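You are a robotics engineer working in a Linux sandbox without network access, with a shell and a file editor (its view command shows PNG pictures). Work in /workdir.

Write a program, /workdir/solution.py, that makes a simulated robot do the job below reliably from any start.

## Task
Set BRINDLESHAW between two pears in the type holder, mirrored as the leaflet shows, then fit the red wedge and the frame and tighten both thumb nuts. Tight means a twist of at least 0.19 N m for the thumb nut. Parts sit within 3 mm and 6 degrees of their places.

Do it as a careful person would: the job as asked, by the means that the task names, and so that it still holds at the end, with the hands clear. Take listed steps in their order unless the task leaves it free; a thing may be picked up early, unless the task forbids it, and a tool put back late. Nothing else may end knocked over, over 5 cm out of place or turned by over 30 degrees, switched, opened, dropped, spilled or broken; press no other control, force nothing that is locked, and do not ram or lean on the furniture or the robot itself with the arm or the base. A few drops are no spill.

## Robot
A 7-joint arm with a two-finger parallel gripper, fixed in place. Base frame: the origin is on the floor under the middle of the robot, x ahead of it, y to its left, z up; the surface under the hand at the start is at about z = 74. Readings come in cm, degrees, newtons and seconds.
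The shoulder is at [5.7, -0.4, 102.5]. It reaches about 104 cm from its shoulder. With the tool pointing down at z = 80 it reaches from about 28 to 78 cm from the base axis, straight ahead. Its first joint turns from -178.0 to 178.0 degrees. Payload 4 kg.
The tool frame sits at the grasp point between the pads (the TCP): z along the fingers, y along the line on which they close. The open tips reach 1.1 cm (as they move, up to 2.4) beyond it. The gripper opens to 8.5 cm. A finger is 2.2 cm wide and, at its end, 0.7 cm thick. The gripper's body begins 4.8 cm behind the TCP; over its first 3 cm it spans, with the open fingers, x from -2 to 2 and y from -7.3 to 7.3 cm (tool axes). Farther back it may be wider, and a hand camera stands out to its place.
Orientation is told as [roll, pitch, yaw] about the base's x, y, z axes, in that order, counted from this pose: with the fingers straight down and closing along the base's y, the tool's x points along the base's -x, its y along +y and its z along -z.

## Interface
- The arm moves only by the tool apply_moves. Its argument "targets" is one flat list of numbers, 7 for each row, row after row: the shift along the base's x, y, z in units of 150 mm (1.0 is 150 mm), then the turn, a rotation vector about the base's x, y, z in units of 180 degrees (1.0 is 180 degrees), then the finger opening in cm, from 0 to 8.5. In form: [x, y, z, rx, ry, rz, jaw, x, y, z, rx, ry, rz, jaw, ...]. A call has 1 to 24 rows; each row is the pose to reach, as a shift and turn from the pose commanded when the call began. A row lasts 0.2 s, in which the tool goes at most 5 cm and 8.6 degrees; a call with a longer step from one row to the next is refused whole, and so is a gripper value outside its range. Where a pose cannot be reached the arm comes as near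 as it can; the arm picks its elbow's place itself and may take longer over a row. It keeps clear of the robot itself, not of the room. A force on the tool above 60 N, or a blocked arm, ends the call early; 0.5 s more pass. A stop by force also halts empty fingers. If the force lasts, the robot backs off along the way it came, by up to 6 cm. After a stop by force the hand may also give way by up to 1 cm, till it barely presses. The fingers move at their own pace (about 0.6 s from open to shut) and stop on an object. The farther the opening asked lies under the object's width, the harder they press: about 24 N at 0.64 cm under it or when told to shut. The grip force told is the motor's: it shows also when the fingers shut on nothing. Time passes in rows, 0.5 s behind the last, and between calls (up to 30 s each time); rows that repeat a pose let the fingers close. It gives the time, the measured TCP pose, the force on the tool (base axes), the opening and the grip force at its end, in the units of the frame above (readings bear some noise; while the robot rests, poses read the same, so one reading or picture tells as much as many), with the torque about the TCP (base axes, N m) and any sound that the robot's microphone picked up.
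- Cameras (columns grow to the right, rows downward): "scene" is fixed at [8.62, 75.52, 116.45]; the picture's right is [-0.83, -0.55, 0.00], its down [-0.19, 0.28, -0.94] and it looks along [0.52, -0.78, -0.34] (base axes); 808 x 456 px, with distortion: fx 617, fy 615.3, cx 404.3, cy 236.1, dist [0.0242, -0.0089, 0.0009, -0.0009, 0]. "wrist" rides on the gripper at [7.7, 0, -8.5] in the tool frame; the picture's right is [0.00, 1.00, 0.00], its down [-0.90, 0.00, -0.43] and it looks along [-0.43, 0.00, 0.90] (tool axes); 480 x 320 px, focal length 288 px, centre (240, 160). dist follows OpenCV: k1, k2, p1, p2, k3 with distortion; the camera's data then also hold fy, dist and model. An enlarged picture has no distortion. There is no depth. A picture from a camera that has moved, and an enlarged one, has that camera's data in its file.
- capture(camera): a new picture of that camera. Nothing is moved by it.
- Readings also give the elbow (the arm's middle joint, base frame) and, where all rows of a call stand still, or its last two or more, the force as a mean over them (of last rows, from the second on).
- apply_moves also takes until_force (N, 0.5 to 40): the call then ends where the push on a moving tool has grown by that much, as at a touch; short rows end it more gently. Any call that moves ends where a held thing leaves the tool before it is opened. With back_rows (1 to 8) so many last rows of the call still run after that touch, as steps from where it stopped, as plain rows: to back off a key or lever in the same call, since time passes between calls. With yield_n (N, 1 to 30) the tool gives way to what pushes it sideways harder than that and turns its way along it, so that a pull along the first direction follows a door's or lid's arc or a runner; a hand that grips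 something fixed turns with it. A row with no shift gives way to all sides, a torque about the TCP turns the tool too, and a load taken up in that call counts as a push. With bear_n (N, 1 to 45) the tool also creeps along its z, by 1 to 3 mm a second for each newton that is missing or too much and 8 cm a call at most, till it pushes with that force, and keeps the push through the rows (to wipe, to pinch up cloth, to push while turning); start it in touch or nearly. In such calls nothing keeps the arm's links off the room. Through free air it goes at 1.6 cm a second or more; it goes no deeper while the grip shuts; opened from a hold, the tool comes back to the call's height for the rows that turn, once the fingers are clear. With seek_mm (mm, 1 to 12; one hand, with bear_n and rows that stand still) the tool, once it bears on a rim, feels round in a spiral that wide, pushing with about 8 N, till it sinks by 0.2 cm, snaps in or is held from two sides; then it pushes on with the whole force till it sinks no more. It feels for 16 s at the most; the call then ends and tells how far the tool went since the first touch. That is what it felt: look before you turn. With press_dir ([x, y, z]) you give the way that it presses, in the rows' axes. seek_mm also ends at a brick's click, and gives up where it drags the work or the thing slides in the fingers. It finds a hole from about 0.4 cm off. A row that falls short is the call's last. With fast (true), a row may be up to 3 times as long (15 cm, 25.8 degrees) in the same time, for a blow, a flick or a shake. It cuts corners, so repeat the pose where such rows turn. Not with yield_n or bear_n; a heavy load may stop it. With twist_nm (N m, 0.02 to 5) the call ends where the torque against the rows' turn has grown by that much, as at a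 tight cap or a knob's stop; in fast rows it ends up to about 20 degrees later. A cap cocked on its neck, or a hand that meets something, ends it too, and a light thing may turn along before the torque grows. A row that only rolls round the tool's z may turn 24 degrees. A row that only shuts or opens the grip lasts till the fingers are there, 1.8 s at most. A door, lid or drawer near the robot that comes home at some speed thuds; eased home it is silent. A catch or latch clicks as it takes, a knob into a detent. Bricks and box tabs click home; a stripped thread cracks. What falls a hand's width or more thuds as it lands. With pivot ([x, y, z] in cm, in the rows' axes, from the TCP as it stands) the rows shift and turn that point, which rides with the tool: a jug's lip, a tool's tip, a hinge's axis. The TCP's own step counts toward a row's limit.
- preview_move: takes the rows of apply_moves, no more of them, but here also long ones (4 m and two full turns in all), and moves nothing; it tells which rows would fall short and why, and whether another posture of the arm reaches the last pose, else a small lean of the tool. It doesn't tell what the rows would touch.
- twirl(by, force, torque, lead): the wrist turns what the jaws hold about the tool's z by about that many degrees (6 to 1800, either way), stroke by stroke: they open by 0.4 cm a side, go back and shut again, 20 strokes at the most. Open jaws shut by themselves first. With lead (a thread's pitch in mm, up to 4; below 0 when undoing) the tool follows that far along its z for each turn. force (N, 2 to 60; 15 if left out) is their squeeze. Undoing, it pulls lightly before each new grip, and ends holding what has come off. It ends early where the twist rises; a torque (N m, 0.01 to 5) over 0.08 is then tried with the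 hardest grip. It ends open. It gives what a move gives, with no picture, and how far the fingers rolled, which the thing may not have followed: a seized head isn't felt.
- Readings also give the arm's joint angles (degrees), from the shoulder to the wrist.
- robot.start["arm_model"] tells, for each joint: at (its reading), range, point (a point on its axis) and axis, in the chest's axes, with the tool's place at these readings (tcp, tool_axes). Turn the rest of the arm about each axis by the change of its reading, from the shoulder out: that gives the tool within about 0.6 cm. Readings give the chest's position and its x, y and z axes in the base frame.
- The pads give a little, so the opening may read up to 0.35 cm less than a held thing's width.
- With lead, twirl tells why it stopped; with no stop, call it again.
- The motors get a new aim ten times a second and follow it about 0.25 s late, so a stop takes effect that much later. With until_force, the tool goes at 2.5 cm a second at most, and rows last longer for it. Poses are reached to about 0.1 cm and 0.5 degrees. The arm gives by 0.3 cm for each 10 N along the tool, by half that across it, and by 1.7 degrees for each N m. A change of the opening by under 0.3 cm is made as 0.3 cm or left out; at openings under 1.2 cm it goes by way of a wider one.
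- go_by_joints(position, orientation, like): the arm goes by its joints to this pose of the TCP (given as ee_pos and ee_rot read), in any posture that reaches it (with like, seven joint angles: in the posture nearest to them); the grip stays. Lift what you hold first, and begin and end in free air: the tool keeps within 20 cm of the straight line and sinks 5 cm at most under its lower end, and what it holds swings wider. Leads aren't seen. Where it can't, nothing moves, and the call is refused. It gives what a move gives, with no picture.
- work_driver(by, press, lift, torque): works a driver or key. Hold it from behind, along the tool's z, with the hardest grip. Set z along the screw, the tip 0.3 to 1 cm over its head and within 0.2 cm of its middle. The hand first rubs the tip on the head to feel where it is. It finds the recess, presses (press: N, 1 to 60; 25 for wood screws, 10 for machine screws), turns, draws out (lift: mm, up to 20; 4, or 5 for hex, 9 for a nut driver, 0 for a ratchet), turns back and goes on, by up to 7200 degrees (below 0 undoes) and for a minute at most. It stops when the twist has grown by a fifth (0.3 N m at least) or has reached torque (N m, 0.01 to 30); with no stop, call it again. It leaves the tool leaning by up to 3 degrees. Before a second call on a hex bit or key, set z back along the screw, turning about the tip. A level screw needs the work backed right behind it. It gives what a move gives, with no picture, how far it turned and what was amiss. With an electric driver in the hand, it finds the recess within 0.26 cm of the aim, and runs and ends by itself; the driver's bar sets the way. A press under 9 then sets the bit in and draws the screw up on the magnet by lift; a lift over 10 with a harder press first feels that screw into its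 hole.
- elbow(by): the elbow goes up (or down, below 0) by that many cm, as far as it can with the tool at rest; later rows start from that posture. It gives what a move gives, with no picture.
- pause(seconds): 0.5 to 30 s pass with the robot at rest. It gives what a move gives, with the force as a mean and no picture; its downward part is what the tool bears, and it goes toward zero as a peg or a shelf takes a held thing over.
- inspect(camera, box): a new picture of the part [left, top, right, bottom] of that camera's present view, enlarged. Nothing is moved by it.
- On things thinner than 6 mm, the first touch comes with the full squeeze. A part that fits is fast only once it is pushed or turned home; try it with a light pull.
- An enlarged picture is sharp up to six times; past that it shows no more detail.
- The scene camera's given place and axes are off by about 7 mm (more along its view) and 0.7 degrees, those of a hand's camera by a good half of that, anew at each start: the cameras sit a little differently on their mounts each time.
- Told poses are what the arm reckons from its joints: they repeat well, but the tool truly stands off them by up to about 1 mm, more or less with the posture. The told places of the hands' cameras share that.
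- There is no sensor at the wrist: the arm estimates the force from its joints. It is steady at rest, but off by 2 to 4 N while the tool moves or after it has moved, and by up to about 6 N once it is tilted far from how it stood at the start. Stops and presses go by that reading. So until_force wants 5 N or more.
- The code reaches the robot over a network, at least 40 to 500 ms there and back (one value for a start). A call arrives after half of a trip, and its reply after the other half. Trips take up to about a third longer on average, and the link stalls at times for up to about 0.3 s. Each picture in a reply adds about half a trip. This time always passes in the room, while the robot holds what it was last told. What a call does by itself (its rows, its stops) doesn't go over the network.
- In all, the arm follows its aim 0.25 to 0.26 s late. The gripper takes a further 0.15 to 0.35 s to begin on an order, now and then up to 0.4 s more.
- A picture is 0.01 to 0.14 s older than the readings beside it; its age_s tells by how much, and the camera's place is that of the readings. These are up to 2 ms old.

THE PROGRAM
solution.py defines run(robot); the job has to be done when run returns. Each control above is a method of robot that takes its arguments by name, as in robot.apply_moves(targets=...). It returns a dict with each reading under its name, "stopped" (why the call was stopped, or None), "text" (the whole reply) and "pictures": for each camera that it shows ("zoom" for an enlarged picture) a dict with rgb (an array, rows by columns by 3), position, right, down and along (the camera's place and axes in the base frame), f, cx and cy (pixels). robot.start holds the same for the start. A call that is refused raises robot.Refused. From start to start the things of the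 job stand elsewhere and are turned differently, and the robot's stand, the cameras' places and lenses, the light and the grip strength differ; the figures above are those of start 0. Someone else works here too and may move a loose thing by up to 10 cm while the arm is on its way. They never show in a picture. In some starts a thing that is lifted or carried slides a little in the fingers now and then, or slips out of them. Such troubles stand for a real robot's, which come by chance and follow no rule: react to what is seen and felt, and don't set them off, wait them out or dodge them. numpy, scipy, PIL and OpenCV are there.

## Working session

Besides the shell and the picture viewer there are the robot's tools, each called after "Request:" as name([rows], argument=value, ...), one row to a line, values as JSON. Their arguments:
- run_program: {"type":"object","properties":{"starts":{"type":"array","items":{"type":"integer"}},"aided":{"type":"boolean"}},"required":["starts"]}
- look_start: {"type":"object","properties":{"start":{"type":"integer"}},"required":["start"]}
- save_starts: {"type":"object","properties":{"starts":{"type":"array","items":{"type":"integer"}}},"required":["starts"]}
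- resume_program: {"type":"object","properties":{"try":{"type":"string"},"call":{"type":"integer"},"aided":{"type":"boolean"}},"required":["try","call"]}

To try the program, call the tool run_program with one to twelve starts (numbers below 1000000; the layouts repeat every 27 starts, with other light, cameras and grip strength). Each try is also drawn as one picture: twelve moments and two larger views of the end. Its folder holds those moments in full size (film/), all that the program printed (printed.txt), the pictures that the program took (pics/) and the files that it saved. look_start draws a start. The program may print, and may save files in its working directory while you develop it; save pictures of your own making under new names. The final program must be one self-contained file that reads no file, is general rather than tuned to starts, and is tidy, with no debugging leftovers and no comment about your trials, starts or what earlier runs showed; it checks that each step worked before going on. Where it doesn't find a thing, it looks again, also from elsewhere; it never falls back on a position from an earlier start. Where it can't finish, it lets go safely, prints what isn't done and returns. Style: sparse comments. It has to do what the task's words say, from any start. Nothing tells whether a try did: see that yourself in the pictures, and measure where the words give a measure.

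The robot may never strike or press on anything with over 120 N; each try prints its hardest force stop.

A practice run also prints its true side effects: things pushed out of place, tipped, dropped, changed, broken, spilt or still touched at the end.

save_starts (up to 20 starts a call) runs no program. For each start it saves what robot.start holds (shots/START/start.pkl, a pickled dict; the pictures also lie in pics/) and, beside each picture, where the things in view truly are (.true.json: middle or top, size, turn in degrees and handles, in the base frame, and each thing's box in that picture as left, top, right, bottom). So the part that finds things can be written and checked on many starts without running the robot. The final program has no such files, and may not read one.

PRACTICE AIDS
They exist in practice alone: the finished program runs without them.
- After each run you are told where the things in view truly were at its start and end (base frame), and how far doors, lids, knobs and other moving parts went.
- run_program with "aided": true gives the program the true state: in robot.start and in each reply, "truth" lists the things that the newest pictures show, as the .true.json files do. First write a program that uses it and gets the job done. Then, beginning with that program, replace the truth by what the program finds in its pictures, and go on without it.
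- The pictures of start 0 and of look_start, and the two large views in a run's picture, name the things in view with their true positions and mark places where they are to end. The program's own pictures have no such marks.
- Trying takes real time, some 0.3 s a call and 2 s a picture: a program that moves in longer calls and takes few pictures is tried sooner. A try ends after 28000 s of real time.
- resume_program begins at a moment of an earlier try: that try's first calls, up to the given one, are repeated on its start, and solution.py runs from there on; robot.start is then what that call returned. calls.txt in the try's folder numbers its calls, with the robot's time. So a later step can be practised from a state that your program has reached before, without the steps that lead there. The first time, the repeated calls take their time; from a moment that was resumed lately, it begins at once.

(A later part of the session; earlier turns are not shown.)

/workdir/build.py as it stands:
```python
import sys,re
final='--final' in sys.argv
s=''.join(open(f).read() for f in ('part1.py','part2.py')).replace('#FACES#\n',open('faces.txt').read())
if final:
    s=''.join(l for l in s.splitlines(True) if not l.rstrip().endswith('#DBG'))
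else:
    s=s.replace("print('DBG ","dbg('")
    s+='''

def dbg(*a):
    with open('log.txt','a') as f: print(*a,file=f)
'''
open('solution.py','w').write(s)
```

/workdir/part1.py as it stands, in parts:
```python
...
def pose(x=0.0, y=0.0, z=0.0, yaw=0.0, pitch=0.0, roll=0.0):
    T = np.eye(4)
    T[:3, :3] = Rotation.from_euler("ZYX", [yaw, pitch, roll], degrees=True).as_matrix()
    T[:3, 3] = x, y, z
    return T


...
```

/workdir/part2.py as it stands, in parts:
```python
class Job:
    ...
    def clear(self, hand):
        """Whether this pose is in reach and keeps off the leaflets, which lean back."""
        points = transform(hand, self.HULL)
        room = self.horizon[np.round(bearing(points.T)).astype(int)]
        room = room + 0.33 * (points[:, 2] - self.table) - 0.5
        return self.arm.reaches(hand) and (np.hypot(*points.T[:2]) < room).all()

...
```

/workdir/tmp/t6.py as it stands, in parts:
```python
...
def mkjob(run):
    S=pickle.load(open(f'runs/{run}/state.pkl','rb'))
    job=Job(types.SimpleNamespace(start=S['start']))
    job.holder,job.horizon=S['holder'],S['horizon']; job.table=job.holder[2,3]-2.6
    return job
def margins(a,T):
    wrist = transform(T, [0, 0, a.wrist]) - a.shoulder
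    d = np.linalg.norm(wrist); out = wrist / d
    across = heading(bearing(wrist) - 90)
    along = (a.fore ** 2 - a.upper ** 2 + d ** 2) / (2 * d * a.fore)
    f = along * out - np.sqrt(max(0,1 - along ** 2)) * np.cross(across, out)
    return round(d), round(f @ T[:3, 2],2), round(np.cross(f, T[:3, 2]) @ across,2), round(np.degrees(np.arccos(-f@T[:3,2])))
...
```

```bash
cd /workdir && sed -n 1,380p part2.py
```

```text
class Job:
    # Points on the outside of the gripper, its camera and the wrist, in the hand's axes.
    HULL = np.array([[x, side * y, z] for side in (-1, 1) for x, y, z in (
        (2, 6.8, 5), (-2, 6.8, 5), (-10.3, 2.5, 8), (3.3, 3.3, 10), (-9, 4.5, 18))])

    def __init__(self, robot):
        self.arm, self.reader = Arm(robot), Reader()
        self.table, self.holder = TABLE_GUESS, None
        self.horizon = np.full(360, 200.0)  # by bearing, how far off the leaflets' feet stand
        self.sightings = []
        self.held = self.grip = self.held_width = None
        self.blocked_grasps = []
        self.disturbed = set()  # names of parts that may have fallen over
        self.wedge_fell = False
        self.fitted = []

    # Getting about

    def clear(self, hand):
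        """Whether this pose is in reach and keeps off the leaflets, which lean back."""
        points = transform(hand, self.HULL)
        room = self.horizon[np.round(bearing(points.T)).astype(int)]
        room = room + 0.33 * (points[:, 2] - self.table) - 0.5
        return self.arm.reaches(hand) and (np.hypot(*points.T[:2]) < room).all()

    def carry_height(self):
        return self.table + PLATE_HEIGHT + 2.8

    def strays(self, route):
        return sum(not self.clear(pose(*a + k * (b - a)))
                   for a, b in zip(route, route[1:]) for k in np.arange(1, 20) / 20)

    def travel(self, hand, jaw=None):
        """To a pose over the table, keeping within reach and off the leaflets."""
        if self.arm.is_folded():
            self.arm.shift([0, 0, max(0, self.table + 30 - self.arm.aim[2])])
            self.arm.unfold()
        start, goal = self.arm.aim.copy(), unwound(hand)
        radius = min(58, self.horizon.min() - 12)
        upright = [np.r_[aim[:4], 0, 0] for aim in (start, goal)]
        around = [np.r_[radius * heading(bearing(aim))[:2], aim[2:]]
                  for aim in (start, (start + goal) / 2, goal)]
        route = min(([start, *stops, goal] for stops in ([], upright, around)), key=self.strays)
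        for stop in route[1:]:
            self.checked(self.arm.go(stop, jaw, rest=2 if stop is goal else 0))

    def holding(self):
        return self.held and self.arm.reading["width"] > self.held_width - 0.4

    def checked(self, arrived):
        if self.held and not self.holding():
            raise Trouble(f"{self.held.name} left the fingers")
        if not arrived:
            raise Trouble(f"a move ended early ({self.arm.reading['stopped'] or 'out of reach'})")

    def rise(self):
        low = self.carry_height() + 3.5 - self.arm.aim[2]
        if low > 0:
            self.arm.shift([0, 0, low], step=2)

    # Looking

    def look_down(self, point, height):
        """Brings the camera over a point, or as near to that as it gets."""
        point = np.r_[point[:2], self.table]
        easy = np.r_[55 * heading(bearing(point))[:2], self.table]
        for share, yaw in itertools.product(np.linspace(0, 1, 25), (180, 250)):
            hand = camera_above(point + share * (easy - point), height, yaw)
            if self.clear(hand):
                break
        self.travel(hand, 8.5)
        self.arm.raise_elbow()

    def sweep(self, radius):
        views, bearings = [], np.arange(-54, 49, 17)
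        for angle in bearings if bearing(self.arm.aim) < 0 else bearings[::-1]:
            self.look_down(radius * heading(angle), 47)
            views += [self.arm.picture(), self.arm.enlarged([120, 0, 360, 160]),
                      self.arm.enlarged([120, 125, 360, 285])]
        return views

    def survey(self):
        """Finds the holder, calibrates the camera on it and notes where things lie."""
        self.arm.unfold()
        for radius, angle in itertools.product((50, 58, 44), (-12, 14, -38)):
            self.look_down(radius * heading(angle), 47)
            view = self.arm.picture()
            shares = view.rgb / (view.rgb.mean(-1, keepdims=True) + 1e-3)
            self.arm.tint *= np.median(shares[:200], axis=(0, 1))
            if any(self.measure_holder(T) for T in find_holders(view, self.table + PLATE_HEIGHT)):
                break
        else:
            raise Stuck("the type holder was not found")
        self.look_down(self.holder[:3, 3], 47)
        views = self.sweep(61)
        for view in views[::3]:
            self.note_leaflets(view)
        for view in views:
            self.note(view)
        print('DBG holder', numbers(self.holder), numbers(self.arm.mount), self.arm.tint, 'horizon', self.horizon[np.arange(-50, 50, 5)].round())  #DBG
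        print('DBG seen', ' '.join(f'{n}({T[0,3]:.0f},{T[1,3]:.0f})' for n, T, q in self.sightings))  #DBG
        import pickle; pickle.dump(dict(holder=self.holder, mount=self.arm.mount, tint=self.arm.tint, horizon=self.horizon, sightings=self.sightings, start={k: v for k, v in self.arm.robot.start.items() if k != 'pictures'}), open('state.pkl', 'wb'))  #DBG

    def measure_holder(self, rough):
        if wrap(numbers(rough)[3] - bearing(rough[:, 3])) > 0:
            rough = rough @ pose(yaw=180)
        views = []
        stances = [(0, 0, 7), (0, 30, -7), (-90, 30, -7), (-90, 0, 7), (-180, 0, 7), (-180, 30, -7)]
        for side in (-1, 1):
            end = transform(rough, [13 * side, 0, 0])
            for yaw, pitch, aside in stances[::-side]:
                camera = pose(*end, numbers(rough)[3] + yaw, pitch - CAMERA_TILT)
                hand = hand_for(camera @ pose(0, aside * side, 18))
                if self.clear(hand):
                    self.travel(hand)
                    views.append(self.arm.picture(end, 8))
        if len(views) < 8:
            return False
        mount, holder, quality = calibrate(views, rough)
        print('DBG calibrated', len(views), quality)  #DBG
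        if quality < 0.75:
            return False
        self.arm.mount, self.holder, self.table = mount, holder, holder[2, 3] - PLATE_HEIGHT
        return True

    def note_leaflets(self, view):
        """They are the large white things behind the holder."""
        if abs(view.pose[1, 3] - self.holder[1, 3]) > 36:
            return
        plan = Plan(view, self.table, 0.2)
        count, labels = cv2.connectedComponents(plan.white(0.02, 1.6))
        for label in range(1, count):
            points = plan.points(np.argwhere(labels == label)[:, ::-1])
            behind = transform(np.linalg.inv(self.holder), points)[:, 1].min() > 12
            if behind and np.ptp(points, axis=0).max() > 6:
                np.minimum.at(self.horizon, np.round(bearing(points.T)).astype(int),
                              np.hypot(*points.T[:2]))

    def detect(self, view, names, level=0.0):
        """Name, rough pose and likeness of the loose parts that stand this far over the table."""
        floor, found = self.table + level, []
        if set(names) & set(FACES):
            found += self.reader.find(view, floor + TRAY_FLOOR)
        upright = [T for _, T, _ in found]
        for kind in ("sort", "nut"):
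            if f"fallen {kind}" in names:
                found += [(f"fallen {kind}", T, 0.5) for T, _, _ in find_fallen(view, floor, kind)
                          if all(apart(T, other) > 1.35 for other in upright)]
        if "wedge" in names:
            found += find_wedges(view, floor + TRAY_FLOOR)
        if "nut" in names:
            found += find_nuts(view, floor)
        if "frame" in names:
            found += find_frames(view, floor + REST_HEIGHT)
        return [(name, T, likeness) for name, T, likeness in found
                if name in names and np.hypot(*T[:2, 3]) < self.horizon[round(bearing(T[:, 3]))]
                and not self.is_fitted(name, view, T)]

    def inside_holder(self, T):
        x, y, z = relative(self.holder, T)[:3, 3]
        return abs(x) < PLATE_SIZE[0] / 2 and abs(y) < PLATE_SIZE[1] / 2 and z < -1

    def is_fitted(self, name, view, T):
        """Whether a sighting lies on the line of sight to a part that is in place already."""
        places = [place for other, place in self.fitted if other == name]
        return any(np.linalg.norm(view.on_plane(view.project(PARTS[name].top(place)[None]),
                                                PARTS[name].top(T)[2])[0, :2] - T[:2, 3]) < 1
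                   for place in places)

    def note(self, view):
        names = [*PARTS, "fallen sort", "fallen nut"] if view.focal > 1.5 * FOCAL else ["frame"]
        for sighting in self.detect(view, names):
            self.remember(*sighting)

    def remember(self, name, T, likeness=1.0):
        rivals = [s for s in self.sightings if s[0] == name and apart(s[1], T) < 1.5 and likeness < 1]
        self.forget(name, T)
        self.sightings.insert(0, max([(name, T, likeness)] + rivals, key=lambda s: s[2]))

    def forget(self, name, T):
        self.sightings = [s for s in self.sightings if s[0] != name or apart(s[1], T) > 1.5]

    def glance(self, point):
        self.look_down(point, 40)
        self.note(self.arm.picture())
        for box in ([0, 10, 270, 190], [210, 10, 480, 190], [120, 125, 360, 285]):
            self.note(self.arm.enlarged(box))

    def candidates(self, name, fallen):
        """Where a part may lie: where it was seen, then as ever wider searches show."""
        names = (name, f"fallen {PARTS[name].kind}") if fallen else (name,)
        known = sorted((s for s in self.sightings if s[0] == name), key=lambda s: -s[2])
        last = known[0][1] if known else self.holder
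        if known:
            self.forget(name, last)
            yield last
        for radius in (None, 61, 48, 72, 38):
            if radius is None:
                self.glance(last[:3, 3])
            else:
                for view in self.sweep(radius):
                    self.note(view)
            known = [s for s in self.sightings if s[0] in names]
            known.sort(key=lambda s: apart(s[1], last) + 8 * (s[0] != name))
            print('DBG candidates', name, radius, [(s[0], s[1][:2, 3].round(1).tolist()) for s in known])  #DBG
            for seen, T, _ in known[:6]:
                self.forget(seen, T)
                yield T

    def examine(self, part, rough):
        """The exact pose of a part that should lie under the fingers, or None."""
        if part.name == "frame":
            T, quality = fit([self.arm.enlarged(FRAME_VIEW)], part.face(), rough,
                             (0.4, 0.4, 0.3, 8, 0.5, 2), 0.6)
            print('DBG examine frame', numbers(T), round(quality, 2), numbers(rough))  #DBG
            return T if quality > 0.7 else rough if lean(rough) > 3 else None
        view = self.arm.picture(part.top(rough), 5)
        level = rough[2, 3] - self.table - TRAY_FLOOR * (part.name != "nut")
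        found = [T for _, T, _ in self.detect(view, [part.name], level)]
        found += [rough, lifted(rough, 1.2)]
        turns = range(0, 180, 30) if part.name == "wedge" else (0,)
        attempts = ((0.3, 0, 0.3, 0.65), (0.3, 8, 0.3, 0.8), (1.0, 12, 0.5, 0.75))
        for (rise, tilt, reach, least), guess in itertools.product(attempts, found):
            slack = (reach + 0.1, reach + 0.1, rise, 8 * bool(part.turn), tilt, tilt)
            fits = [fit([view], part, guess @ pose(yaw=yaw), slack, reach) for yaw in turns]
            T, quality = max(fits, key=lambda result: result[1])
            if quality > least and lean(T) < 40:
                if part.name in "NS" and relative(rough, T)[0, 0] < 0:
                    T = T @ pose(yaw=180)
                print('DBG examine', part.name, numbers(T), round(quality, 2))  #DBG
                return T
        print('DBG examine failed', part.name, numbers(rough), len(found), quality)  #DBG
        return None

    def held_pose(self, view=None):
        """The pose of what the fingers hold, as the camera shows it."""
        part, hand = self.held.held(), self.arm.hand()
        if view is None and part.name == "frame":
            view = self.arm.enlarged(FRAME_VIEW)
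        elif view is None:
            view = self.arm.picture(transform(hand @ self.grip, [0, 0, 0.7 * part.height]), 4.5)
        turn = bool(part.turn)
        slack = (0.05, 0.05, 0.05, 0.5 * turn, 0.3, 0.2)
        T, quality = fit([view], part, hand @ self.grip, slack, 0.2)
        best = T, quality + 0.05
        slides = itertools.product((0, -0.4, 0.4, -0.8, 0.8), (0, -0.5), (0, -15, 15))
        for x, z, pitch in slides:
            guess = hand @ pose(x, 0, z - 2, 0, pitch) @ pose(z=2) @ self.grip
            slack = (0.4, 0.1, 0.3, 1.0 * turn, 5, 0.3)
            best = max(best, fit([view], part, guess, slack, 0.3), key=lambda result: result[1])
            if best[1] > 0.8:
                break
        print('DBG held', part.name, numbers(relative(self.grip, relative(hand, best[0]))), round(best[1], 2), 'tight', round(quality, 2), 'SLID' * bool(quality + 0.05 < best[1]), self.arm.reading['time_s'])  #DBG
        if best[1] < 0.5:
            raise Trouble(f"{part.name} is not seen in the fingers")
        self.grip = relative(hand, best[0])
        return best[0]

    # Taking and putting down

    def working_grasps(self, part, T):
        """Upright grasps from which a part can be fitted, the best first."""
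        height = part.tips + tip_reach(part.depth)
        if part.name == "nut":
            out = bearing(T[:, 3]) - numbers(T)[3]
            return [T @ pose(z=height, yaw=out + yaw)
                    for yaw in (180, 150, 210, 120, 240, 90, 270, 60, 300, 30, 330)]
        if part.name == "frame":
            # Off its middle, so that the camera sees an end of the window.
            return [T @ pose(yaw=yaw) @ pose(-3.5, 0, height) for yaw in (0, 180)]
        # The pads stay behind the side that will meet the line.
        margin = 0.25 if part.name == "wedge" else 0.08
        return [T @ pose(min(0, part.width / 2 - margin - PAD_HALF), 0, height, yaw)
                for yaw in (0, 180)]

    def fetching_grasps(self, part, T):
        """Grasps and their widths for parts that are askew, hemmed in, far off or near a leaflet."""
        if part.name == "frame":
            rail, roll = (part.depth - WINDOW_SIZE[1]) / 2, numbers(T)[5]
            sides = (1, -1) if roll > 0 else (-1, 1)
            return [(T @ pose(0, side * (part.depth - rail) / 2, 0, 0, 0, -share * roll)
                     @ pose(yaw=yaw) @ pose(-1, 0, tip_reach(rail) + 0.05), rail)
                    for side in sides for share in (0.4, 1.0) for yaw in (0, 180)]
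        out = bearing(T[:, 3]) + 180 - numbers(T)[3]
        if part.name == "nut":
            options = [(out + yaw, part.depth) for yaw in (0, -25, 25, -50, 50)]
        else:
            yaws = sorted((0, 90, 180, 270), key=lambda yaw: abs(wrap(yaw - out)))[:2]
            options = [(yaw, part.width if yaw % 180 else part.depth) for yaw in yaws]
        return [(T @ pose(yaw=yaw) @ pose(0.5 if pitch else PAD_HALF, 0, 0.7 * part.tips, 0, pitch)
                 @ pose(-PAD_HALF, 0, tip_reach(width)), width)
                for pitch in (CAMERA_TILT, 35, 0) for yaw, width in options]

    def hover(self, hand, T):
        return lifted(hand, max(self.carry_height() - T[2, 3], 3))

    def plan_grasp(self, part, T, above):
        """The part's pose, the hand's, the width to grip, and whether it can be fitted so."""
        if part.turn == 180 and relative(self.holder, T)[0, 0] < 0:
            T = T @ pose(yaw=180)
        options = [(hand, part.depth, True) for hand in self.working_grasps(part, T)]
        options += [(hand, width, False) for hand, width in self.fetching_grasps(part, T)]
        options = [(hand, width, working) for hand, width, working in options
                   if abs(wrap(numbers(hand)[3] - bearing(hand[:, 3]))) > 20
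                   and self.clear(hand) and self.clear(self.hover(hand, T))]
        if not options:
            raise Unreachable(f"{part.name} is out of reach")

        def hindrance(option):
            hand, width, _ = option
            failures = sum(apart(hand, other) < 1 and abs(relative(hand, other)[1, 1]) > 0.95
                           for other in self.blocked_grasps)
            if T[2, 3] > self.table + 1.1:
                return failures
            feet = transform(hand, [[x, side * (width / 2 + y), -tip_reach(width)]
                                    for side in (-1, 1) for x in np.linspace(-1.3, 1.3, 9)
                                    for y in np.linspace(0.4, 1.6, 5)])
            feet[:, 2] = T[2, 3]
            on_base = (np.abs(transform(np.linalg.inv(self.holder), feet)[:, :2]) < BASE_HALF).all(1)
            return failures + on_base.mean() + max(0.1, clutter(above, T[:3, 3], feet))

        print('DBG crowding', np.array([hindrance(o) for o in options]))  #DBG
        return T, *min(options, key=hindrance)

    def approach(self, part, rough):
        """Brings the open hand over a part; gives its grasp, or None if it does not stand there."""
        self.look_down(rough[:3, 3], 40 if part.name == "frame" else 31)
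        above = self.arm.picture(part.top(rough), 40 if part.name == "frame" else 18)
        for level in (0, PLATE_HEIGHT, PLATE_HEIGHT + 1.5):
            found = [T for _, T, _ in self.detect(above, [part.name], level)
                     if not self.inside_holder(T)]
            if found:
                break
        else:
            print('DBG not seen from above', part.name, numbers(rough))  #DBG
            return None
        T = min(found, key=lambda T: apart(T, rough))
        if part.name in "NS":
            self.look_down(T[:3, 3], 21)
            T = right_way_up(self.arm.picture(part.top(T), 3), part, T)
        for _ in range(3):
            self.forget(part.name, T)
            T, hand, width, _ = self.plan_grasp(part, T, above)
            self.travel(self.hover(hand, T), width + 1.2)
            T = self.examine(part, T)
            if T is None:
                return None
            plan = self.plan_grasp(part, T, above)
            off = numbers(relative(hand, plan[1]))
            if np.abs(off[:3]).max() < 1.2 and np.abs(off[3:]).max() < 10:
                return plan
        return None

    def find(self, part):
        for fallen in (part.name in self.disturbed, True):
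            for rough in self.candidates(part.name, fallen):
                with contextlib.suppress(Unreachable):
                    doubtful = part.name == "wedge" and self.wedge_fell
                    plan = None if doubtful else self.approach(part, rough)
                    if not plan and fallen and part.name != "frame":
                        rough = self.rescue(part, rough)
                        plan = rough is not None and self.approach(part, rough)
                    if plan:
                        return plan
        raise Stuck(f"{part.name} was not found within reach")

    def grasp(self, part, T, hand, width):
        """Comes down from over a part, shuts the fingers on it and lifts it."""
        self.remember(part.name, T)
        self.checked(self.arm.adjust(lifted(hand, 2.4), jaw=width + 1.0, step=1.5, rest=0))
        if not self.arm.adjust(hand, step=0.5, until_force=8):
            if self.arm.aim[2] > hand[2, 3] + 0.5:
                self.blocked_grasps.append(hand)
                raise Trouble(f"the fingers met something on their way to {part.name}")
            self.arm.shift([0, 0, 0.1])
        reading = self.arm.set_jaw(width - 0.8)
        print('DBG gripped', part.name, reading, self.arm.reading['grasp_force'], self.arm.aim, self.arm.reading['wrist_force'], self.arm.reading['time_s'])  #DBG
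        if abs(reading - width + 0.1) > 0.3:
```

```bash
cd /workdir && sed -n 380,744p part2.py
```

```text
        if abs(reading - width + 0.1) > 0.3:
            self.blocked_grasps.append(hand)
            raise Trouble(f"the fingers did not close on {part.name}")
        self.forget(part.name, T)
        self.held, self.held_width, self.grip = part, reading, relative(self.arm.hand(), T)
        self.checked(self.arm.adjust(self.hover(hand, T), step=1.5))

    def take(self, part):
        """Ends with the part lifted in a grasp from which it can be fitted."""
        for _ in range(3):
            T, hand, width, working = self.find(part)
            self.grasp(part, T, hand, width)
            if working:
                return
            self.put_aside()
        raise Trouble(f"{part.name} could not be brought into reach")

    def facing(self, T, yaw):
        """Pose T turned so that the hand, with the held part there, has this yaw."""
        return T @ pose(yaw=yaw - numbers(T @ np.linalg.inv(self.grip))[3])

    def carry(self, T):
        """Brings the held part to hover over pose T."""
        self.travel(self.hover(T @ np.linalg.inv(self.grip), T))

    def bring(self, T, height, **options):
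        """Moves the held part to this height over pose T; False if it touched something."""
        arrived = self.arm.adjust(lifted(T, height) @ np.linalg.inv(self.grip), **options)
        self.checked(True)
        print('DBG  bring', round(height, 2), arrived, numbers(relative(T, pose(*self.arm.measured()) @ self.grip)), self.arm.reading['wrist_force'])  #DBG
        return arrived

    def height_over(self, T):
        return (pose(*self.arm.measured()) @ self.grip)[2, 3] - T[2, 3]

    def release(self):
        self.remember(self.held.name, self.arm.hand() @ self.grip)
        self.held = None
        self.arm.set_jaw(self.held_width + 1.0)

    def put_aside(self):
        """Stands the held part on the free table in front of the holder; gives that place."""
        spots = [transform(self.holder, [x, -11.5, -PLATE_HEIGHT]) for x in (0, 7, -7, 13, -13)]
        spot = max(spots, key=lambda spot: min(
            [6] + [np.linalg.norm(spot[:2] - T[:2, 3]) for _, T, _ in self.sightings]))
        if self.held.name == "frame":
            goals = [self.holder @ pose(0, -11.5, -PLATE_HEIGHT)]
        else:
            yaws = (270, 90) if lean(self.grip) > 45 else (180, 225, 135, 270, 90)
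            goals = [self.facing(pose(*spot), bearing(spot) + yaw) for yaw in yaws]
        goal = max(goals, key=lambda T: self.clear(T @ np.linalg.inv(self.grip)))
        self.carry(goal)
        if self.held.top_edges is not None:
            with contextlib.suppress(Trouble):
                self.held_pose()
        if self.bring(goal, 1.0, step=0.5, rest=0, until_force=7):
            self.bring(goal, -0.8, step=0.15, until_force=5)
        self.release()
        self.rise()
        return goal

    # Pieces that have fallen over

    def locate_fallen(self, part, rough):
        """An overhead view of a fallen piece near this place, its pose there and its size."""
        for _ in range(3):
            self.look_down(rough[:3, 3], 31)
            above = self.arm.picture(rough[:3, 3], 18)
            found = find_fallen(above, self.table, part.kind)
            if not found:
                return None
            T, length, width = min(found, key=lambda f: apart(f[0], rough))
            print('DBG fallen', numbers(T), length, width)  #DBG
            if apart(T, rough) < 1.5:
                return above, T, (length, width)
            rough = T
        return None

    def rescue(self, part, rough):
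        """Stands a fallen piece up on the free table; gives its place, or None if none is there."""
        found = self.locate_fallen(part, rough)
        if found is None:
            return None
        place = found[1]
        x, y = relative(self.holder, place)[:2, 3]
        if abs(x) > 14 or not -15 < y < -9:
            place = self.fetch_fallen(part.name, *found)
        for _ in range(4):
            found = self.locate_fallen(part, place)
            if found is None:
                return place
            self.forget(part.name, place)
            T = self.way_up(part, found[1])
            if T is None:
                return None
            if lean(T) < 45:
                self.wedge_fell &= part.name != "wedge"
                return T
            place = self.tumble(part, T, found[1])
        raise Trouble(f"{part.name} could not be stood up")

    def way_up(self, part, place):
        """The pose of a fallen part on the free table."""
        if part.name == "nut":
            side = np.sign(place[:3, 1] @ heading(bearing(place[:, 3])))
            return place @ pose(z=part.width / 2, roll=90 * side) @ pose(z=-part.height / 2)
        views = []
        for yaw in sorted(range(0, 360, 90), key=lambda yaw: unwound(place @ pose(yaw=yaw))[3]):
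            self.travel(place @ pose(yaw=yaw) @ pose(0, 0, 1, 0, -15) @ pose(z=8), 4)
            views.append(self.arm.picture(transform(place, [0, 0, 1]), 5))
        return resting_pose(views, Fallen(part), place)

    def fetch_fallen(self, name, above, T, size):
        """Brings a piece to the free table, feeling for the level on which it lies."""
        lump = Part(name, (*size, 2.0), 0.2, None)
        T, hand, width, _ = self.plan_grasp(lump, T, above)
        self.remember(name, T)
        self.travel(self.hover(hand, T), width + 1.4)
        if not self.arm.adjust(hand, step=0.4, until_force=7):
            self.arm.shift([0, 0, 0.3])
        reading = self.arm.set_jaw(max(0, width - 1.2))
        print('DBG fetch fallen', reading, self.arm.reading['grasp_force'], self.arm.aim)  #DBG
        if abs(reading - width) > 0.7:
            self.blocked_grasps.append(hand)
            raise Trouble(f"the fingers did not close on the fallen {name}")
        self.forget(name, T)
        self.held, self.held_width, self.grip = lump, reading, relative(hand, T)
        self.rise()
        return self.put_aside()

    def tumble(self, part, T, place):
        """Sets a piece down again a quarter turn nearer to upright."""
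        corners = part.box(T)
        middle = pose(*corners.mean(0)[:2], self.table, numbers(place)[3])
        # Its top has to point along -x, the side that comes up.
        base = min((middle @ pose(yaw=yaw) for yaw in range(0, 360, 90)),
                   key=lambda B: B[:3, 0] @ T[:3, 2] + 0.1 * B[:3, 0] @ heading(bearing(T[:, 3])))
        length, width, height = np.ptp(transform(np.linalg.inv(base), corners), axis=0)
        hand = base @ pose(length / 2 - 2.4, 0, 0.12, 0, -20) @ pose(PAD_HALF, 0, tip_reach(width))
        self.travel(self.hover(hand, base), width + 1.2)
        turned = base @ pose(length / 2, 0, height / 2, 0, -90)
        self.grasp(Part(part.name, (height, width, length), 0, None), turned, hand, width)
        return self.put_aside()

    # The steps

    def place(self, index):
        return self.holder @ place_in_slot(index)

    def done_with(self, name, T):
        self.forget(name, T)
        self.fitted.append((name, T))

    def offset_in_slot(self, index):
        """How far a piece in view is from its place, or None if it does not sit there."""
        part, goal = PARTS[LINE[index]], self.place(index)
        view = self.arm.picture(part.top(goal), 4.5)
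        T, quality = fit([view], part.face(), goal, (0.3, 0.1, 0, 3, 0, 0), 0.3)
        off = numbers(relative(goal, T))
        print('DBG set', part.name, off, round(quality, 2))  #DBG
        return off if quality > 0.45 and abs(off[0]) < 0.27 and abs(off[1]) < 0.15 else None

    def set_piece(self, index):
        part = PARTS[LINE[index]]
        self.take(part)
        self.carry(self.place(index) @ pose(-4, -8))
        for aside in (0, 0.08, -0.08, 0.16, -0.16):
            goal = self.place(index) @ pose(y=aside)
            self.carry(goal @ pose(x=-4))
            self.held_pose()
            beside = goal @ pose(x=-abs(aside) if part.name == "wedge" else -0.3)
            self.checked(self.bring(beside, 2.9, step=1.5))
            if self.bring(beside, 1.0, step=0.8, until_force=8):
                self.bring(beside, 0.15, step=0.2, until_force=12)
            if self.height_over(goal) < 0.43:
                break
            print('DBG BLOCKED')  #DBG
            self.rise()
        else:
            raise Trouble(f"{part.name} does not go into the slot")
        self.bring(goal, 0.15, step=0.1, until_force=8)
        self.bring(goal, -0.5, step=0.1, until_force=7)
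        self.release()
        self.arm.shift([0, 0, 3], step=1)
        off = self.offset_in_slot(index)
        if off is None:
            raise Trouble(f"{part.name} does not sit in its place")
        self.done_with(part.name, self.place(index))
        if part.name != "wedge":
            self.holder = self.holder @ pose(y=0.4 * off[1])

    def line_end_sits(self):
        if not 0 < len(self.fitted) < len(LINE):
            return True
        place = self.fitted[-1][1]
        self.travel(self.hover(place @ pose(z=4.3), place), 4)
        return self.offset_in_slot(len(self.fitted) - 1) is not None

    def review_line(self):
        """Clears the line's end, and strikes off pieces that have left their places."""
        if self.line_end_sits():
            return
        self.take(PARTS[LINE[len(self.fitted)]])
        self.put_aside()
        while not self.line_end_sits():
            name, place = self.fitted.pop()
            self.disturbed.add(name)
            self.remember(name, place)

    def align_frame(self, nudge):
        """Steers the held frame over the line as the camera shows both; gives its goal."""
        goal, line = self.holder @ nudge, line_of_faces()
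        for _ in range(4):
            self.checked(self.bring(goal, 2.0, step=0.3))
            view = self.arm.enlarged([6, 0, 474, 312])
            T, quality = fit([view], line, self.holder, (0.1, 0.1, 0, 0, 0, 0), 0.15)
            print('DBG line', numbers(relative(self.holder, T)), quality)  #DBG
            if quality > 0.5:
                goal = self.holder @ pose(y=relative(self.holder, T)[1, 3]) @ nudge
            off = numbers(relative(goal, self.held_pose(view)))
            print('DBG frame off', off)  #DBG
            if (np.abs(off[[0, 1, 3, 4]]) < [0.04, 0.02, 0.1, 0.5]).all():
                break
        return goal

    def fit_frame(self):
        frame = PARTS["frame"]
        self.take(frame)
        self.carry(self.holder)
        self.held_pose()
        for x, y, yaw in ((0, 0, 0), (0.04, 0, 0), (0, 0.03, 0), (0, -0.03, 0), (0, 0, 0.15),
                          (0, 0, -0.15), (-0.06, 0, 0), (0.08, 0, 0), (0, 0.06, 0), (0, -0.06, 0)):
            goal = self.align_frame(pose(0.03 + x, y, 0, yaw))
            self.bring(goal, -0.4, step=0.15, until_force=7)
            if self.height_over(goal) < 0.2:
                break
            print('DBG frame blocked')  #DBG
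            self.checked(self.arm.shift([0, 0, 2.4 - self.height_over(goal)], step=0.5))
            self.held_pose()
        else:
            raise Trouble("the frame does not go over the line")
        self.release()
        self.rise()
        self.look_down(self.holder[:3, 3], 31)
        T, quality = fit([self.arm.picture()], frame, self.holder, (0.3, 0.3, 0.3, 1, 0, 0), 0.3)
        print('DBG frame sits', numbers(relative(self.holder, T)), quality)  #DBG
        if quality < 0.5 or np.abs(relative(self.holder, T)[:3, 3]).max() > 0.5:
            raise Trouble("the frame does not sit in its place")
        self.done_with("frame", self.holder)

    def nut_height(self, seat, height):
        """How far over its seat the nut on a stud stands, or None if none sits there."""
        nut, guess = PARTS["nut"], lifted(seat, height)
        T, quality = fit([self.arm.picture(nut.top(guess), 5)], nut, guess,
                         (0.04, 0.04, 0.5, 0, 1, 1), 0.4)
        print('DBG nut', numbers(relative(seat, T)), round(quality, 2))  #DBG
        height = T[2, 3] - seat[2, 3]
        sits = quality > 0.5 and apart(T, seat) < 0.2 and lean(T) < 4 and height < 1
        return height if sits else None

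    def start_nut(self, seat):
        """Stands a nut on a stud and turns it back to find the thread; gives its height."""
        facing = bearing(seat[:, 3]) + 290
        if any(name == "nut" and apart(T, seat) < 2 for name, T, _ in self.sightings):
            self.travel(pose(*seat[:2, 3], seat[2, 3] + 5.5, facing), 4)
            height = self.nut_height(seat, 0.3)
            if height is not None:
                return height
        self.take(PARTS["nut"])
        goal = self.facing(seat, facing)
        self.carry(lifted(goal, 1))
        self.held_pose()
        if self.bring(goal, 1.4, step=0.3, until_force=8):
            self.bring(goal, 0.2, step=0.15, until_force=6)
        height = self.height_over(goal)
        if height > 1:
            self.let_go()
            self.remember("nut", seat)
            raise Trouble("something is in the way on the stud")
        for k in range(1, 4):
            self.bring(goal @ pose(yaw=-70 * k), height - 0.1 - 0.02 * k, rest=0)
        self.release()
        return self.nut_height(seat, height)

    def turn_nut(self, seat, height, **options):
        level = seat[2, 3] + height + 0.2 + tip_reach(PARTS["nut"].width)
        self.checked(self.arm.go(np.r_[seat[:2, 3], level, self.arm.aim[3], 0, 0], step=1))
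        return self.arm.twirl(**options)

    def fit_nut(self, side):
        seat = self.holder @ pose(side * STUD_PLACE, 0, PARTS["frame"].height)
        height, stopped = self.start_nut(seat), False
        for _ in range(8):
            if height is None:
                raise Trouble("the nut does not sit on its stud")
            if stopped and height < 0.15:
                break
            stopped = self.turn_nut(seat, height, by=1080, force=15, torque=0.15, lead=1.0)
            height = self.nut_height(seat, height - 0.1)
        else:
            raise Stuck("a thumb nut does not run down")
        for _ in range(3):
            if (self.turn_nut(seat, 0, by=120, force=60, torque=0.4)
                    or self.turn_nut(seat, 0, by=90, force=60, torque=0.22)):
                break
        else:
            print("A thumb nut may not be tight: the fingers slip on it")
        self.done_with("nut", seat)
        self.rise()

    def next_step(self):
        done = len(self.fitted)
        if self.holder is None or not (self.sightings or self.fitted):
            self.survey()
        elif done < len(LINE):
            self.set_piece(done)
        elif done == len(LINE):
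            self.fit_frame()
        else:
            self.fit_nut(1 if done == len(LINE) + 1 else -1)

    def let_go(self):
        """Ends with empty fingers, clear of the work."""
        if self.holding():
            self.rise()
            self.put_aside()
        elif self.held:
            self.wedge_fell |= self.held.name == "wedge"
            self.remember(self.held.name, pose(*self.arm.aim[:2], self.table))
            self.held = None
        else:
            self.arm.set_jaw(self.arm.reading["width"] + 1)
        self.rise()

    def run(self):
        troubles, unsettled = collections.Counter(), False
        while len(self.fitted) < len(ORDER):
            try:
                if unsettled:
                    self.let_go()
                    self.review_line()
                    unsettled = False
                self.next_step()
            except (Trouble, self.arm.robot.Refused) as trouble:
                print(f"Trying again: {trouble}")
                print('DBG TROUBLE', trouble, self.arm.reading['time_s'], self.arm.aim, self.arm.reading['joint angles'])  #DBG
                self.disturbed.add(ORDER[len(self.fitted)])
                troubles[len(self.fitted)] += 1
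                unsettled = True
                if troubles[len(self.fitted)] >= 12:
                    raise Stuck(f"{ORDER[len(self.fitted)]} failed twelve times") from trouble


def run(robot):
    np.set_printoptions(precision=2, suppress=True, linewidth=200)  #DBG
    job = Job(robot)
    try:
        job.run()
        print("Done: the line is set and wedged, the frame is on and both nuts are tightened.")
    except Stuck as reason:
        with contextlib.suppress(Trouble, robot.Refused):
            job.let_go()
        print(f"Stopped: {reason}. Not fitted: {', '.join(ORDER[len(job.fitted):])}.")
    with contextlib.suppress(robot.Refused):
        job.arm.shift([0, 0, max(0, job.table + 22 - job.arm.aim[2])])
```

```bash
cd /workdir && cat tmp/t6.py | head -60; ls runs | tail -5; tail -30 runs/038_start20/log.txt
```

```text
import sys,time,os,types; sys.path.insert(0,'tmp')
from off import *
import solution; solution.dbg=lambda *a:None
def mkjob(run):
    S=pickle.load(open(f'runs/{run}/state.pkl','rb'))
    job=Job(types.SimpleNamespace(start=S['start']))
    job.holder,job.horizon=S['holder'],S['horizon']; job.table=job.holder[2,3]-2.6
    return job
def margins(a,T):
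    wrist = transform(T, [0, 0, a.wrist]) - a.shoulder
    d = np.linalg.norm(wrist); out = wrist / d
    across = heading(bearing(wrist) - 90)
    along = (a.fore ** 2 - a.upper ** 2 + d ** 2) / (2 * d * a.fore)
    f = along * out - np.sqrt(max(0,1 - along ** 2)) * np.cross(across, out)
    return round(d), round(f @ T[:3, 2],2), round(np.cross(f, T[:3, 2]) @ across,2), round(np.degrees(np.arccos(-f@T[:3,2])))
if __name__=='__main__':
  job=mkjob('036_start20'); print(job.arm.wrist,job.arm.upper,job.arm.fore,job.arm.shoulder)
  for x in (0,7,-7,13,-13):
    spot=transform(job.holder,[x,-11.5,-2.6])
    for yaw in (270,90,240,120,180):
        print(x,yaw,[margins(job.arm,pose(*spot[:2],81.3,bearing(spot)+yaw,p)) for p in (0,25,50,70)])
036_start23
036_start26
037_start20
038_start20
039_start20
elbow [-58.0, 83.0, -124.2, 113.4, -112.0, -117.6, 175.4] [0. 0. 0. 0. 0. 0.]
unfolded [-58.0, 83.0, -124.2, 113.4, -112.0, -117.6, 175.4] 492.1
TROUBLE a move ended early (out of reach) 493.0 [ 39.16 -11.37  92.07 238.5    1.5    0.3 ] [-58.8, 83.8, -124.9, 114.3, -111.7, -116.8, 175.6]
elbow [-58.8, 81.4, -126.0, 112.5, -113.8, -117.2, 175.9] [ 0.    0.01 -0.03  0.    0.    0.  ]
unfolded [-58.8, 81.4, -126.0, 112.5, -113.8, -117.2, 175.9] 494.9
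TROUBLE a move ended early (out of reach) 495.8 [ 38.96 -11.15  93.64 238.5    3.     0.5 ] [-59.0, 82.9, -127.6, 113.5, -113.4, -117.4, 175.3]
elbow [-58.9, 79.9, -128.6, 111.4, -115.7, -117.6, 175.0] [-0.02 -0.01 -0.01 -0.1   0.    0.1 ]
unfolded [-58.9, 79.9, -128.6, 111.4, -115.7, -117.6, 175.0] 497.8
TROUBLE a move ended early (out of reach) 498.7 [ 38.83 -10.82  95.26 238.5    6.     1.  ] [-59.7, 82.8, -131.2, 113.2, -114.7, -117.5, 175.0]
elbow [-59.6, 80.3, -132.0, 111.3, -116.6, -117.7, 175.2] [-0.01 -0.01 -0.04  0.    0.   -0.1 ]
unfolded [-59.6, 80.3, -132.0, 111.3, -116.6, -117.7, 175.2] 500.6
TROUBLE a move ended early (out of reach) 501.5 [ 38.66 -10.52  96.36 239.     9.     1.  ] [-60.4, 83.3, -134.3, 112.9, -115.8, -117.5, 175.4]
elbow [-60.4, 80.8, -135.0, 111.1, -117.5, -117.5, 175.1] [-0.02 -0.01  0.01  0.    0.    0.1 ]
unfolded [-60.4, 80.8, -135.0, 111.1, -117.5, -117.5, 175.1] 503.4
TROUBLE a move ended early (out of reach) 504.3 [ 38.53 -10.24  97.36 238.9   12.1    0.9 ] [-60.9, 84.1, -137.3, 112.7, -116.7, -117.5, 175.2]
elbow [-60.8, 81.2, -138.2, 110.4, -118.6, -117.7, 175.3] [ 0.    0.   -0.02  0.    0.    0.  ]
unfolded [-60.8, 81.2, -138.2, 110.4, -118.6, -117.7, 175.3] 506.2
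TROUBLE a move ended early (out of reach) 507.1 [ 38.44  -9.94  98.54 239.6   15.     1.6 ] [-61.4, 84.5, -140.4, 112.6, -117.5, -117.3, 175.4]
elbow [-61.4, 80.8, -141.3, 109.5, -119.8, -117.5, 175.2] [ 0.    0.   -0.01  0.    0.    0.  ]
unfolded [-61.4, 80.8, -141.3, 109.5, -119.8, -117.5, 175.2] 509.2
TROUBLE a move ended early (out of reach) 510.1 [ 38.22  -9.71 100.06 239.6   18.1    1.5 ] [-61.8, 84.7, -143.6, 111.7, -118.7, -117.4, 175.2]
elbow [-61.6, 80.7, -144.5, 108.1, -121.0, -117.7, 175.3] [-0.01  0.   -0.05  0.1   0.1   0.  ]
unfolded [-61.6, 80.7, -144.5, 108.1, -121.0, -117.7, 175.3] 512.0
TROUBLE a move ended early (out of reach) 512.9 [ 38.1   -9.42 101.75 239.9   21.     1.2 ] [-61.9, 84.5, -146.4, 110.1, -120.1, -117.5, 175.4]
elbow [-61.9, 81.4, -146.9, 107.5, -121.6, -117.6, 175.0] [-0.04  0.16 -0.   -0.5  -0.1   0.1 ]
unfolded [-61.9, 81.4, -146.9, 107.5, -121.6, -117.6, 175.0] 515.2
TROUBLE a move ended early (out of reach) 516.0 [ 38.06  -9.26 103.96 239.4   20.9    1.3 ] [-61.9, 81.4, -146.9, 107.5, -121.6, -117.6, 175.0]
elbow [-61.9, 81.4, -146.9, 107.5, -121.6, -117.6, 175.0] [ 0.  0. -0.  0.  0.  0.]
unfolded [-61.9, 81.4, -146.9, 107.5, -121.6, -117.6, 175.0] 518.1
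TROUBLE a move ended early (out of reach) 519.0 [ 38.05  -9.25 102.98 240.    22.8    1.6 ] [-61.9, 84.1, -148.4, 109.4, -120.7, -117.4, 175.1]
```

```bash
cd /workdir && python3 build.py && cat > tmp/t7.py <<'E'
import sys; sys.path.insert(0,'tmp')
from t6 import *
job=mkjob('036_start20')
for r in (36,40,45,50,55):
  for pitch in (-20,-15,-8,0):
    print(r,pitch,[ (y,int(job.clear(pose(r,0,z,y,pitch))) ,margins(job.arm,pose(r,0,z,y,pitch))[2]) for y in (0,30,60,90,120,180) for z in (76.5,)], [int(job.clear(pose(r,0,82,y,pitch))) for y in (0,30,60,90,120,180)])
E
python3 tmp/t7.py; cat tmp/body2.py; cat runs/039_start20/log.txt | head -40
```

```text
36 -20 [(0, 0, np.float64(-0.49)), (30, 0, np.float64(-0.33)), (60, 0, np.float64(0.01)), (90, 1, np.float64(0.31)), (120, 1, np.float64(0.53)), (180, 1, np.float64(0.7))] [0, 0, 1, 1, 1, 1]
36 -15 [(0, 0, np.float64(-0.29)), (30, 0, np.float64(-0.18)), (60, 0, np.float64(0.05)), (90, 1, np.float64(0.28)), (120, 1, np.float64(0.46)), (180, 1, np.float64(0.61))] [0, 0, 1, 1, 1, 1]
36 -8 [(0, 0, np.float64(-0.02)), (30, 0, np.float64(0.02)), (60, 0, np.float64(0.13)), (90, 1, np.float64(0.25)), (120, 1, np.float64(0.36)), (180, 1, np.float64(0.45))] [1, 1, 1, 1, 1, 1]
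36 0 [(0, 1, np.float64(0.24)), (30, 1, np.float64(0.24)), (60, 1, np.float64(0.24)), (90, 1, np.float64(0.24)), (120, 1, np.float64(0.24)), (180, 1, np.float64(0.24))] [1, 1, 1, 1, 1, 1]
40 -20 [(0, 0, np.float64(-0.36)), (30, 0, np.float64(-0.22)), (60, 0, np.float64(0.09)), (90, 1, np.float64(0.38)), (120, 1, np.float64(0.6)), (180, 1, np.float64(0.76))] [0, 0, 1, 1, 1, 1]
40 -15 [(0, 0, np.float64(-0.17)), (30, 0, np.float64(-0.08)), (60, 0, np.float64(0.14)), (90, 1, np.float64(0.36)), (120, 1, np.float64(0.53)), (180, 1, np.float64(0.67))] [0, 0, 1, 1, 1, 1]
40 -8 [(0, 0, np.float64(0.08)), (30, 0, np.float64(0.12)), (60, 0, np.float64(0.22)), (90, 1, np.float64(0.33)), (120, 1, np.float64(0.44)), (180, 1, np.float64(0.53))] [1, 1, 1, 1, 1, 1]
40 0 [(0, 1, np.float64(0.32)), (30, 1, np.float64(0.32)), (60, 1, np.float64(0.32)), (90, 1, np.float64(0.32)), (120, 1, np.float64(0.32)), (180, 1, np.float64(0.32))] [1, 1, 1, 1, 1, 1]
45 -20 [(0, 0, np.float64(-0.22)), (30, 0, np.float64(-0.09)), (60, 0, np.float64(0.19)), (90, 1, np.float64(0.47)), (120, 1, np.float64(0.67)), (180, 1, np.float64(0.83))] [0, 0, 1, 1, 1, 1]
45 -15 [(0, 0, np.float64(-0.04)), (30, 0, np.float64(0.04)), (60, 1, np.float64(0.24)), (90, 1, np.float64(0.45)), (120, 1, np.float64(0.62)), (180, 1, np.float64(0.75))] [0, 1, 1, 1, 1, 1]
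45 -8 [(0, 0, np.float64(0.2)), (30, 1, np.float64(0.23)), (60, 1, np.float64(0.32)), (90, 1, np.float64(0.43)), (120, 1, np.float64(0.53)), (180, 1, np.float64(0.62))] [1, 1, 1, 1, 1, 1]
45 0 [(0, 1, np.float64(0.43)), (30, 1, np.float64(0.43)), (60, 1, np.float64(0.43)), (90, 1, np.float64(0.43)), (120, 1, np.float64(0.43)), (180, 1, np.float64(0.43))] [1, 1, 1, 1, 1, 1]
50 -20 [(0, 0, np.float64(-0.09)), (30, 0, np.float64(0.02)), (60, 1, np.float64(0.28)), (90, 1, np.float64(0.55)), (120, 1, np.float64(0.74)), (180, 1, np.float64(0.89))] [0, 0, 1, 1, 1, 1]
50 -15 [(0, 0, np.float64(0.08)), (30, 0, np.float64(0.16)), (60, 1, np.float64(0.34)), (90, 1, np.float64(0.54)), (120, 1, np.float64(0.69)), (180, 1, np.float64(0.82))] [1, 1, 1, 1, 1, 1]
50 -8 [(0, 1, np.float64(0.3)), (30, 1, np.float64(0.34)), (60, 1, np.float64(0.42)), (90, 1, np.float64(0.53)), (120, 1, np.float64(0.62)), (180, 1, np.float64(0.7))] [1, 1, 1, 1, 1, 1]
50 0 [(0, 1, np.float64(0.52)), (30, 1, np.float64(0.52)), (60, 1, np.float64(0.52)), (90, 1, np.float64(0.52)), (120, 1, np.float64(0.52)), (180, 1, np.float64(0.52))] [1, 1, 1, 1, 1, 1]
55 -20 [(0, 0, np.float64(0.03)), (30, 0, np.float64(0.13)), (60, 1, np.float64(0.37)), (90, 1, np.float64(0.62)), (120, 1, np.float64(0.81)), (180, 1, np.float64(0.94))] [0, 1, 1, 1, 1, 1]
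55 -15 [(0, 0, np.float64(0.19)), (30, 1, np.float64(0.26)), (60, 1, np.float64(0.43)), (90, 1, np.float64(0.62)), (120, 1, np.float64(0.77)), (180, 1, np.float64(0.89))] [1, 1, 1, 1, 1, 1]
55 -8 [(0, 1, np.float64(0.41)), (30, 1, np.float64(0.44)), (60, 1, np.float64(0.52)), (90, 1, np.float64(0.61)), (120, 1, np.float64(0.7)), (180, 1, np.float64(0.78))] [1, 1, 1, 1, 1, 1]
55 0 [(0, 1, np.float64(0.61)), (30, 1, np.float64(0.61)), (60, 1, np.float64(0.61)), (90, 1, np.float64(0.61)), (120, 1, np.float64(0.61)), (180, 1, np.float64(0.61))] [1, 1, 1, 1, 1, 1]
def fk(model, q, chest):
    T = np.eye(4); T[:3,:3] = np.array(model['tcp_axes' if 'tcp_axes' in model else 'tool_axes']).T; T[:3,3] = model['tcp']
    for p, ax, a0, a in reversed(list(zip(model['point'], model['axis'], model['at'], q))):
        R = np.eye(4); R[:3,:3] = Rotation.from_rotvec(np.radians(a-a0)*np.array(ax)).as_matrix(); R[:3,3] = p - R[:3,:3]@p
        T = R @ T
    T[:3,3] += chest
    return T
def body(job):
    a = job.arm
    model = a.robot.start['arm_model']
    dbg(model)
    q = np.array(a.reading['joint angles']); dbg(q, a.aim, fk(model, q, a.reading['chest position']).round(2))
    for pos, yaw, like in (([45,0,106],180,[0,12,0,90,0,78,0]), ([45,0,125],180,[0,12,0,90,0,78,0]), ([55,0,115],180,[0,12,0,90,0,78,0]), ([40,-25,120],150,[-30,12,0,90,0,78,0]), ([30,-40,120],130,[-50,12,0,90,0,78,0]),([40,25,120],210,[30,12,0,90,0,78,0]), ([45,0,106],180,None)):
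        try:
            kw = dict(like=like) if like else {}
            r = a.robot.go_by_joints(position=pos, orientation=[0,0,yaw], **kw); dbg('OK', pos, like, r['joint angles'], r['text'][-200:]); break
        except a.robot.Refused as e: dbg('refused', pos, e)
{'at': [-16.94, 27.11, 29.48, 75.34, -13.08, 80.92, -134.26], 'range': [[-175.0, 175.0], [-126.0, 126.0], [-175.0, 175.0], [2.0, 145.0], [-175.0, 175.0], [-117.0, 117.0], [-175.0, 175.0]], 'point': [[6.0, 0.0, -12.84], [5.84, -0.51, 0.0], [14.83, -3.92, 18.73], [24.43, -6.26, 37.31], [39.21, -20.56, 33.86], [46.52, -28.04, 32.18], [46.51, -28.03, 15.44]], 'axis': [[0.0, 0.0, 1.0], [0.2914, 0.9566, 0.0], [-0.4359, 0.1328, -0.8901], [0.6727, 0.7051, -0.2243], [-0.6887, 0.7075, 0.1585], [0.7165, 0.6976, -0.0009], [0.0012, 0.0001, 1.0]], 'slides': [False, False, False, False, False, False, False], 'tcp': [46.49, -28.03, 1.23], 'tool_axes': [[-1.0, 0.0005, 0.0012], [0.0005, 1.0, -0.0001], [-0.0012, -0.0001, -1.0]]}
[-108.7   24.2 -115.3  117.4 -145.8  -57.5  -33.5] [ 38.78  -9.7  103.96 -13.8  -20.1   -0.2 ] [[ -0.91   0.24   0.33  38.8 ]
 [  0.22   0.97  -0.09  -9.69]
 [ -0.34  -0.    -0.94 103.99]
 [  0.     0.     0.     1.  ]]
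refused [45, 0, 106] it found no way there; nothing moved
refused [45, 0, 125] it found no way there; nothing moved
refused [55, 0, 115] it found no way there; nothing moved
refused [40, -25, 120] it found no way there; nothing moved
refused [30, -40, 120] it found no way there; nothing moved
refused [40, 25, 120] it found no way there; nothing moved
OK [45, 0, 106] None [-43.6, 57.6, -114.1, 89.5, -124.8, -110.6, 120.4]  34.6
joint angles: [-43.6, 57.6, -114.1, 89.5, -124.8, -110.6, 120.4]
elbow: [30.5, -25.29, 125.5]
chest position: [-0.0, -0.02, 102.5]
chest axes: [[1.0, 0.0, 0.0], [0.0, 1.0, 0.0], [0.0, 0.0, 1.0]]
```

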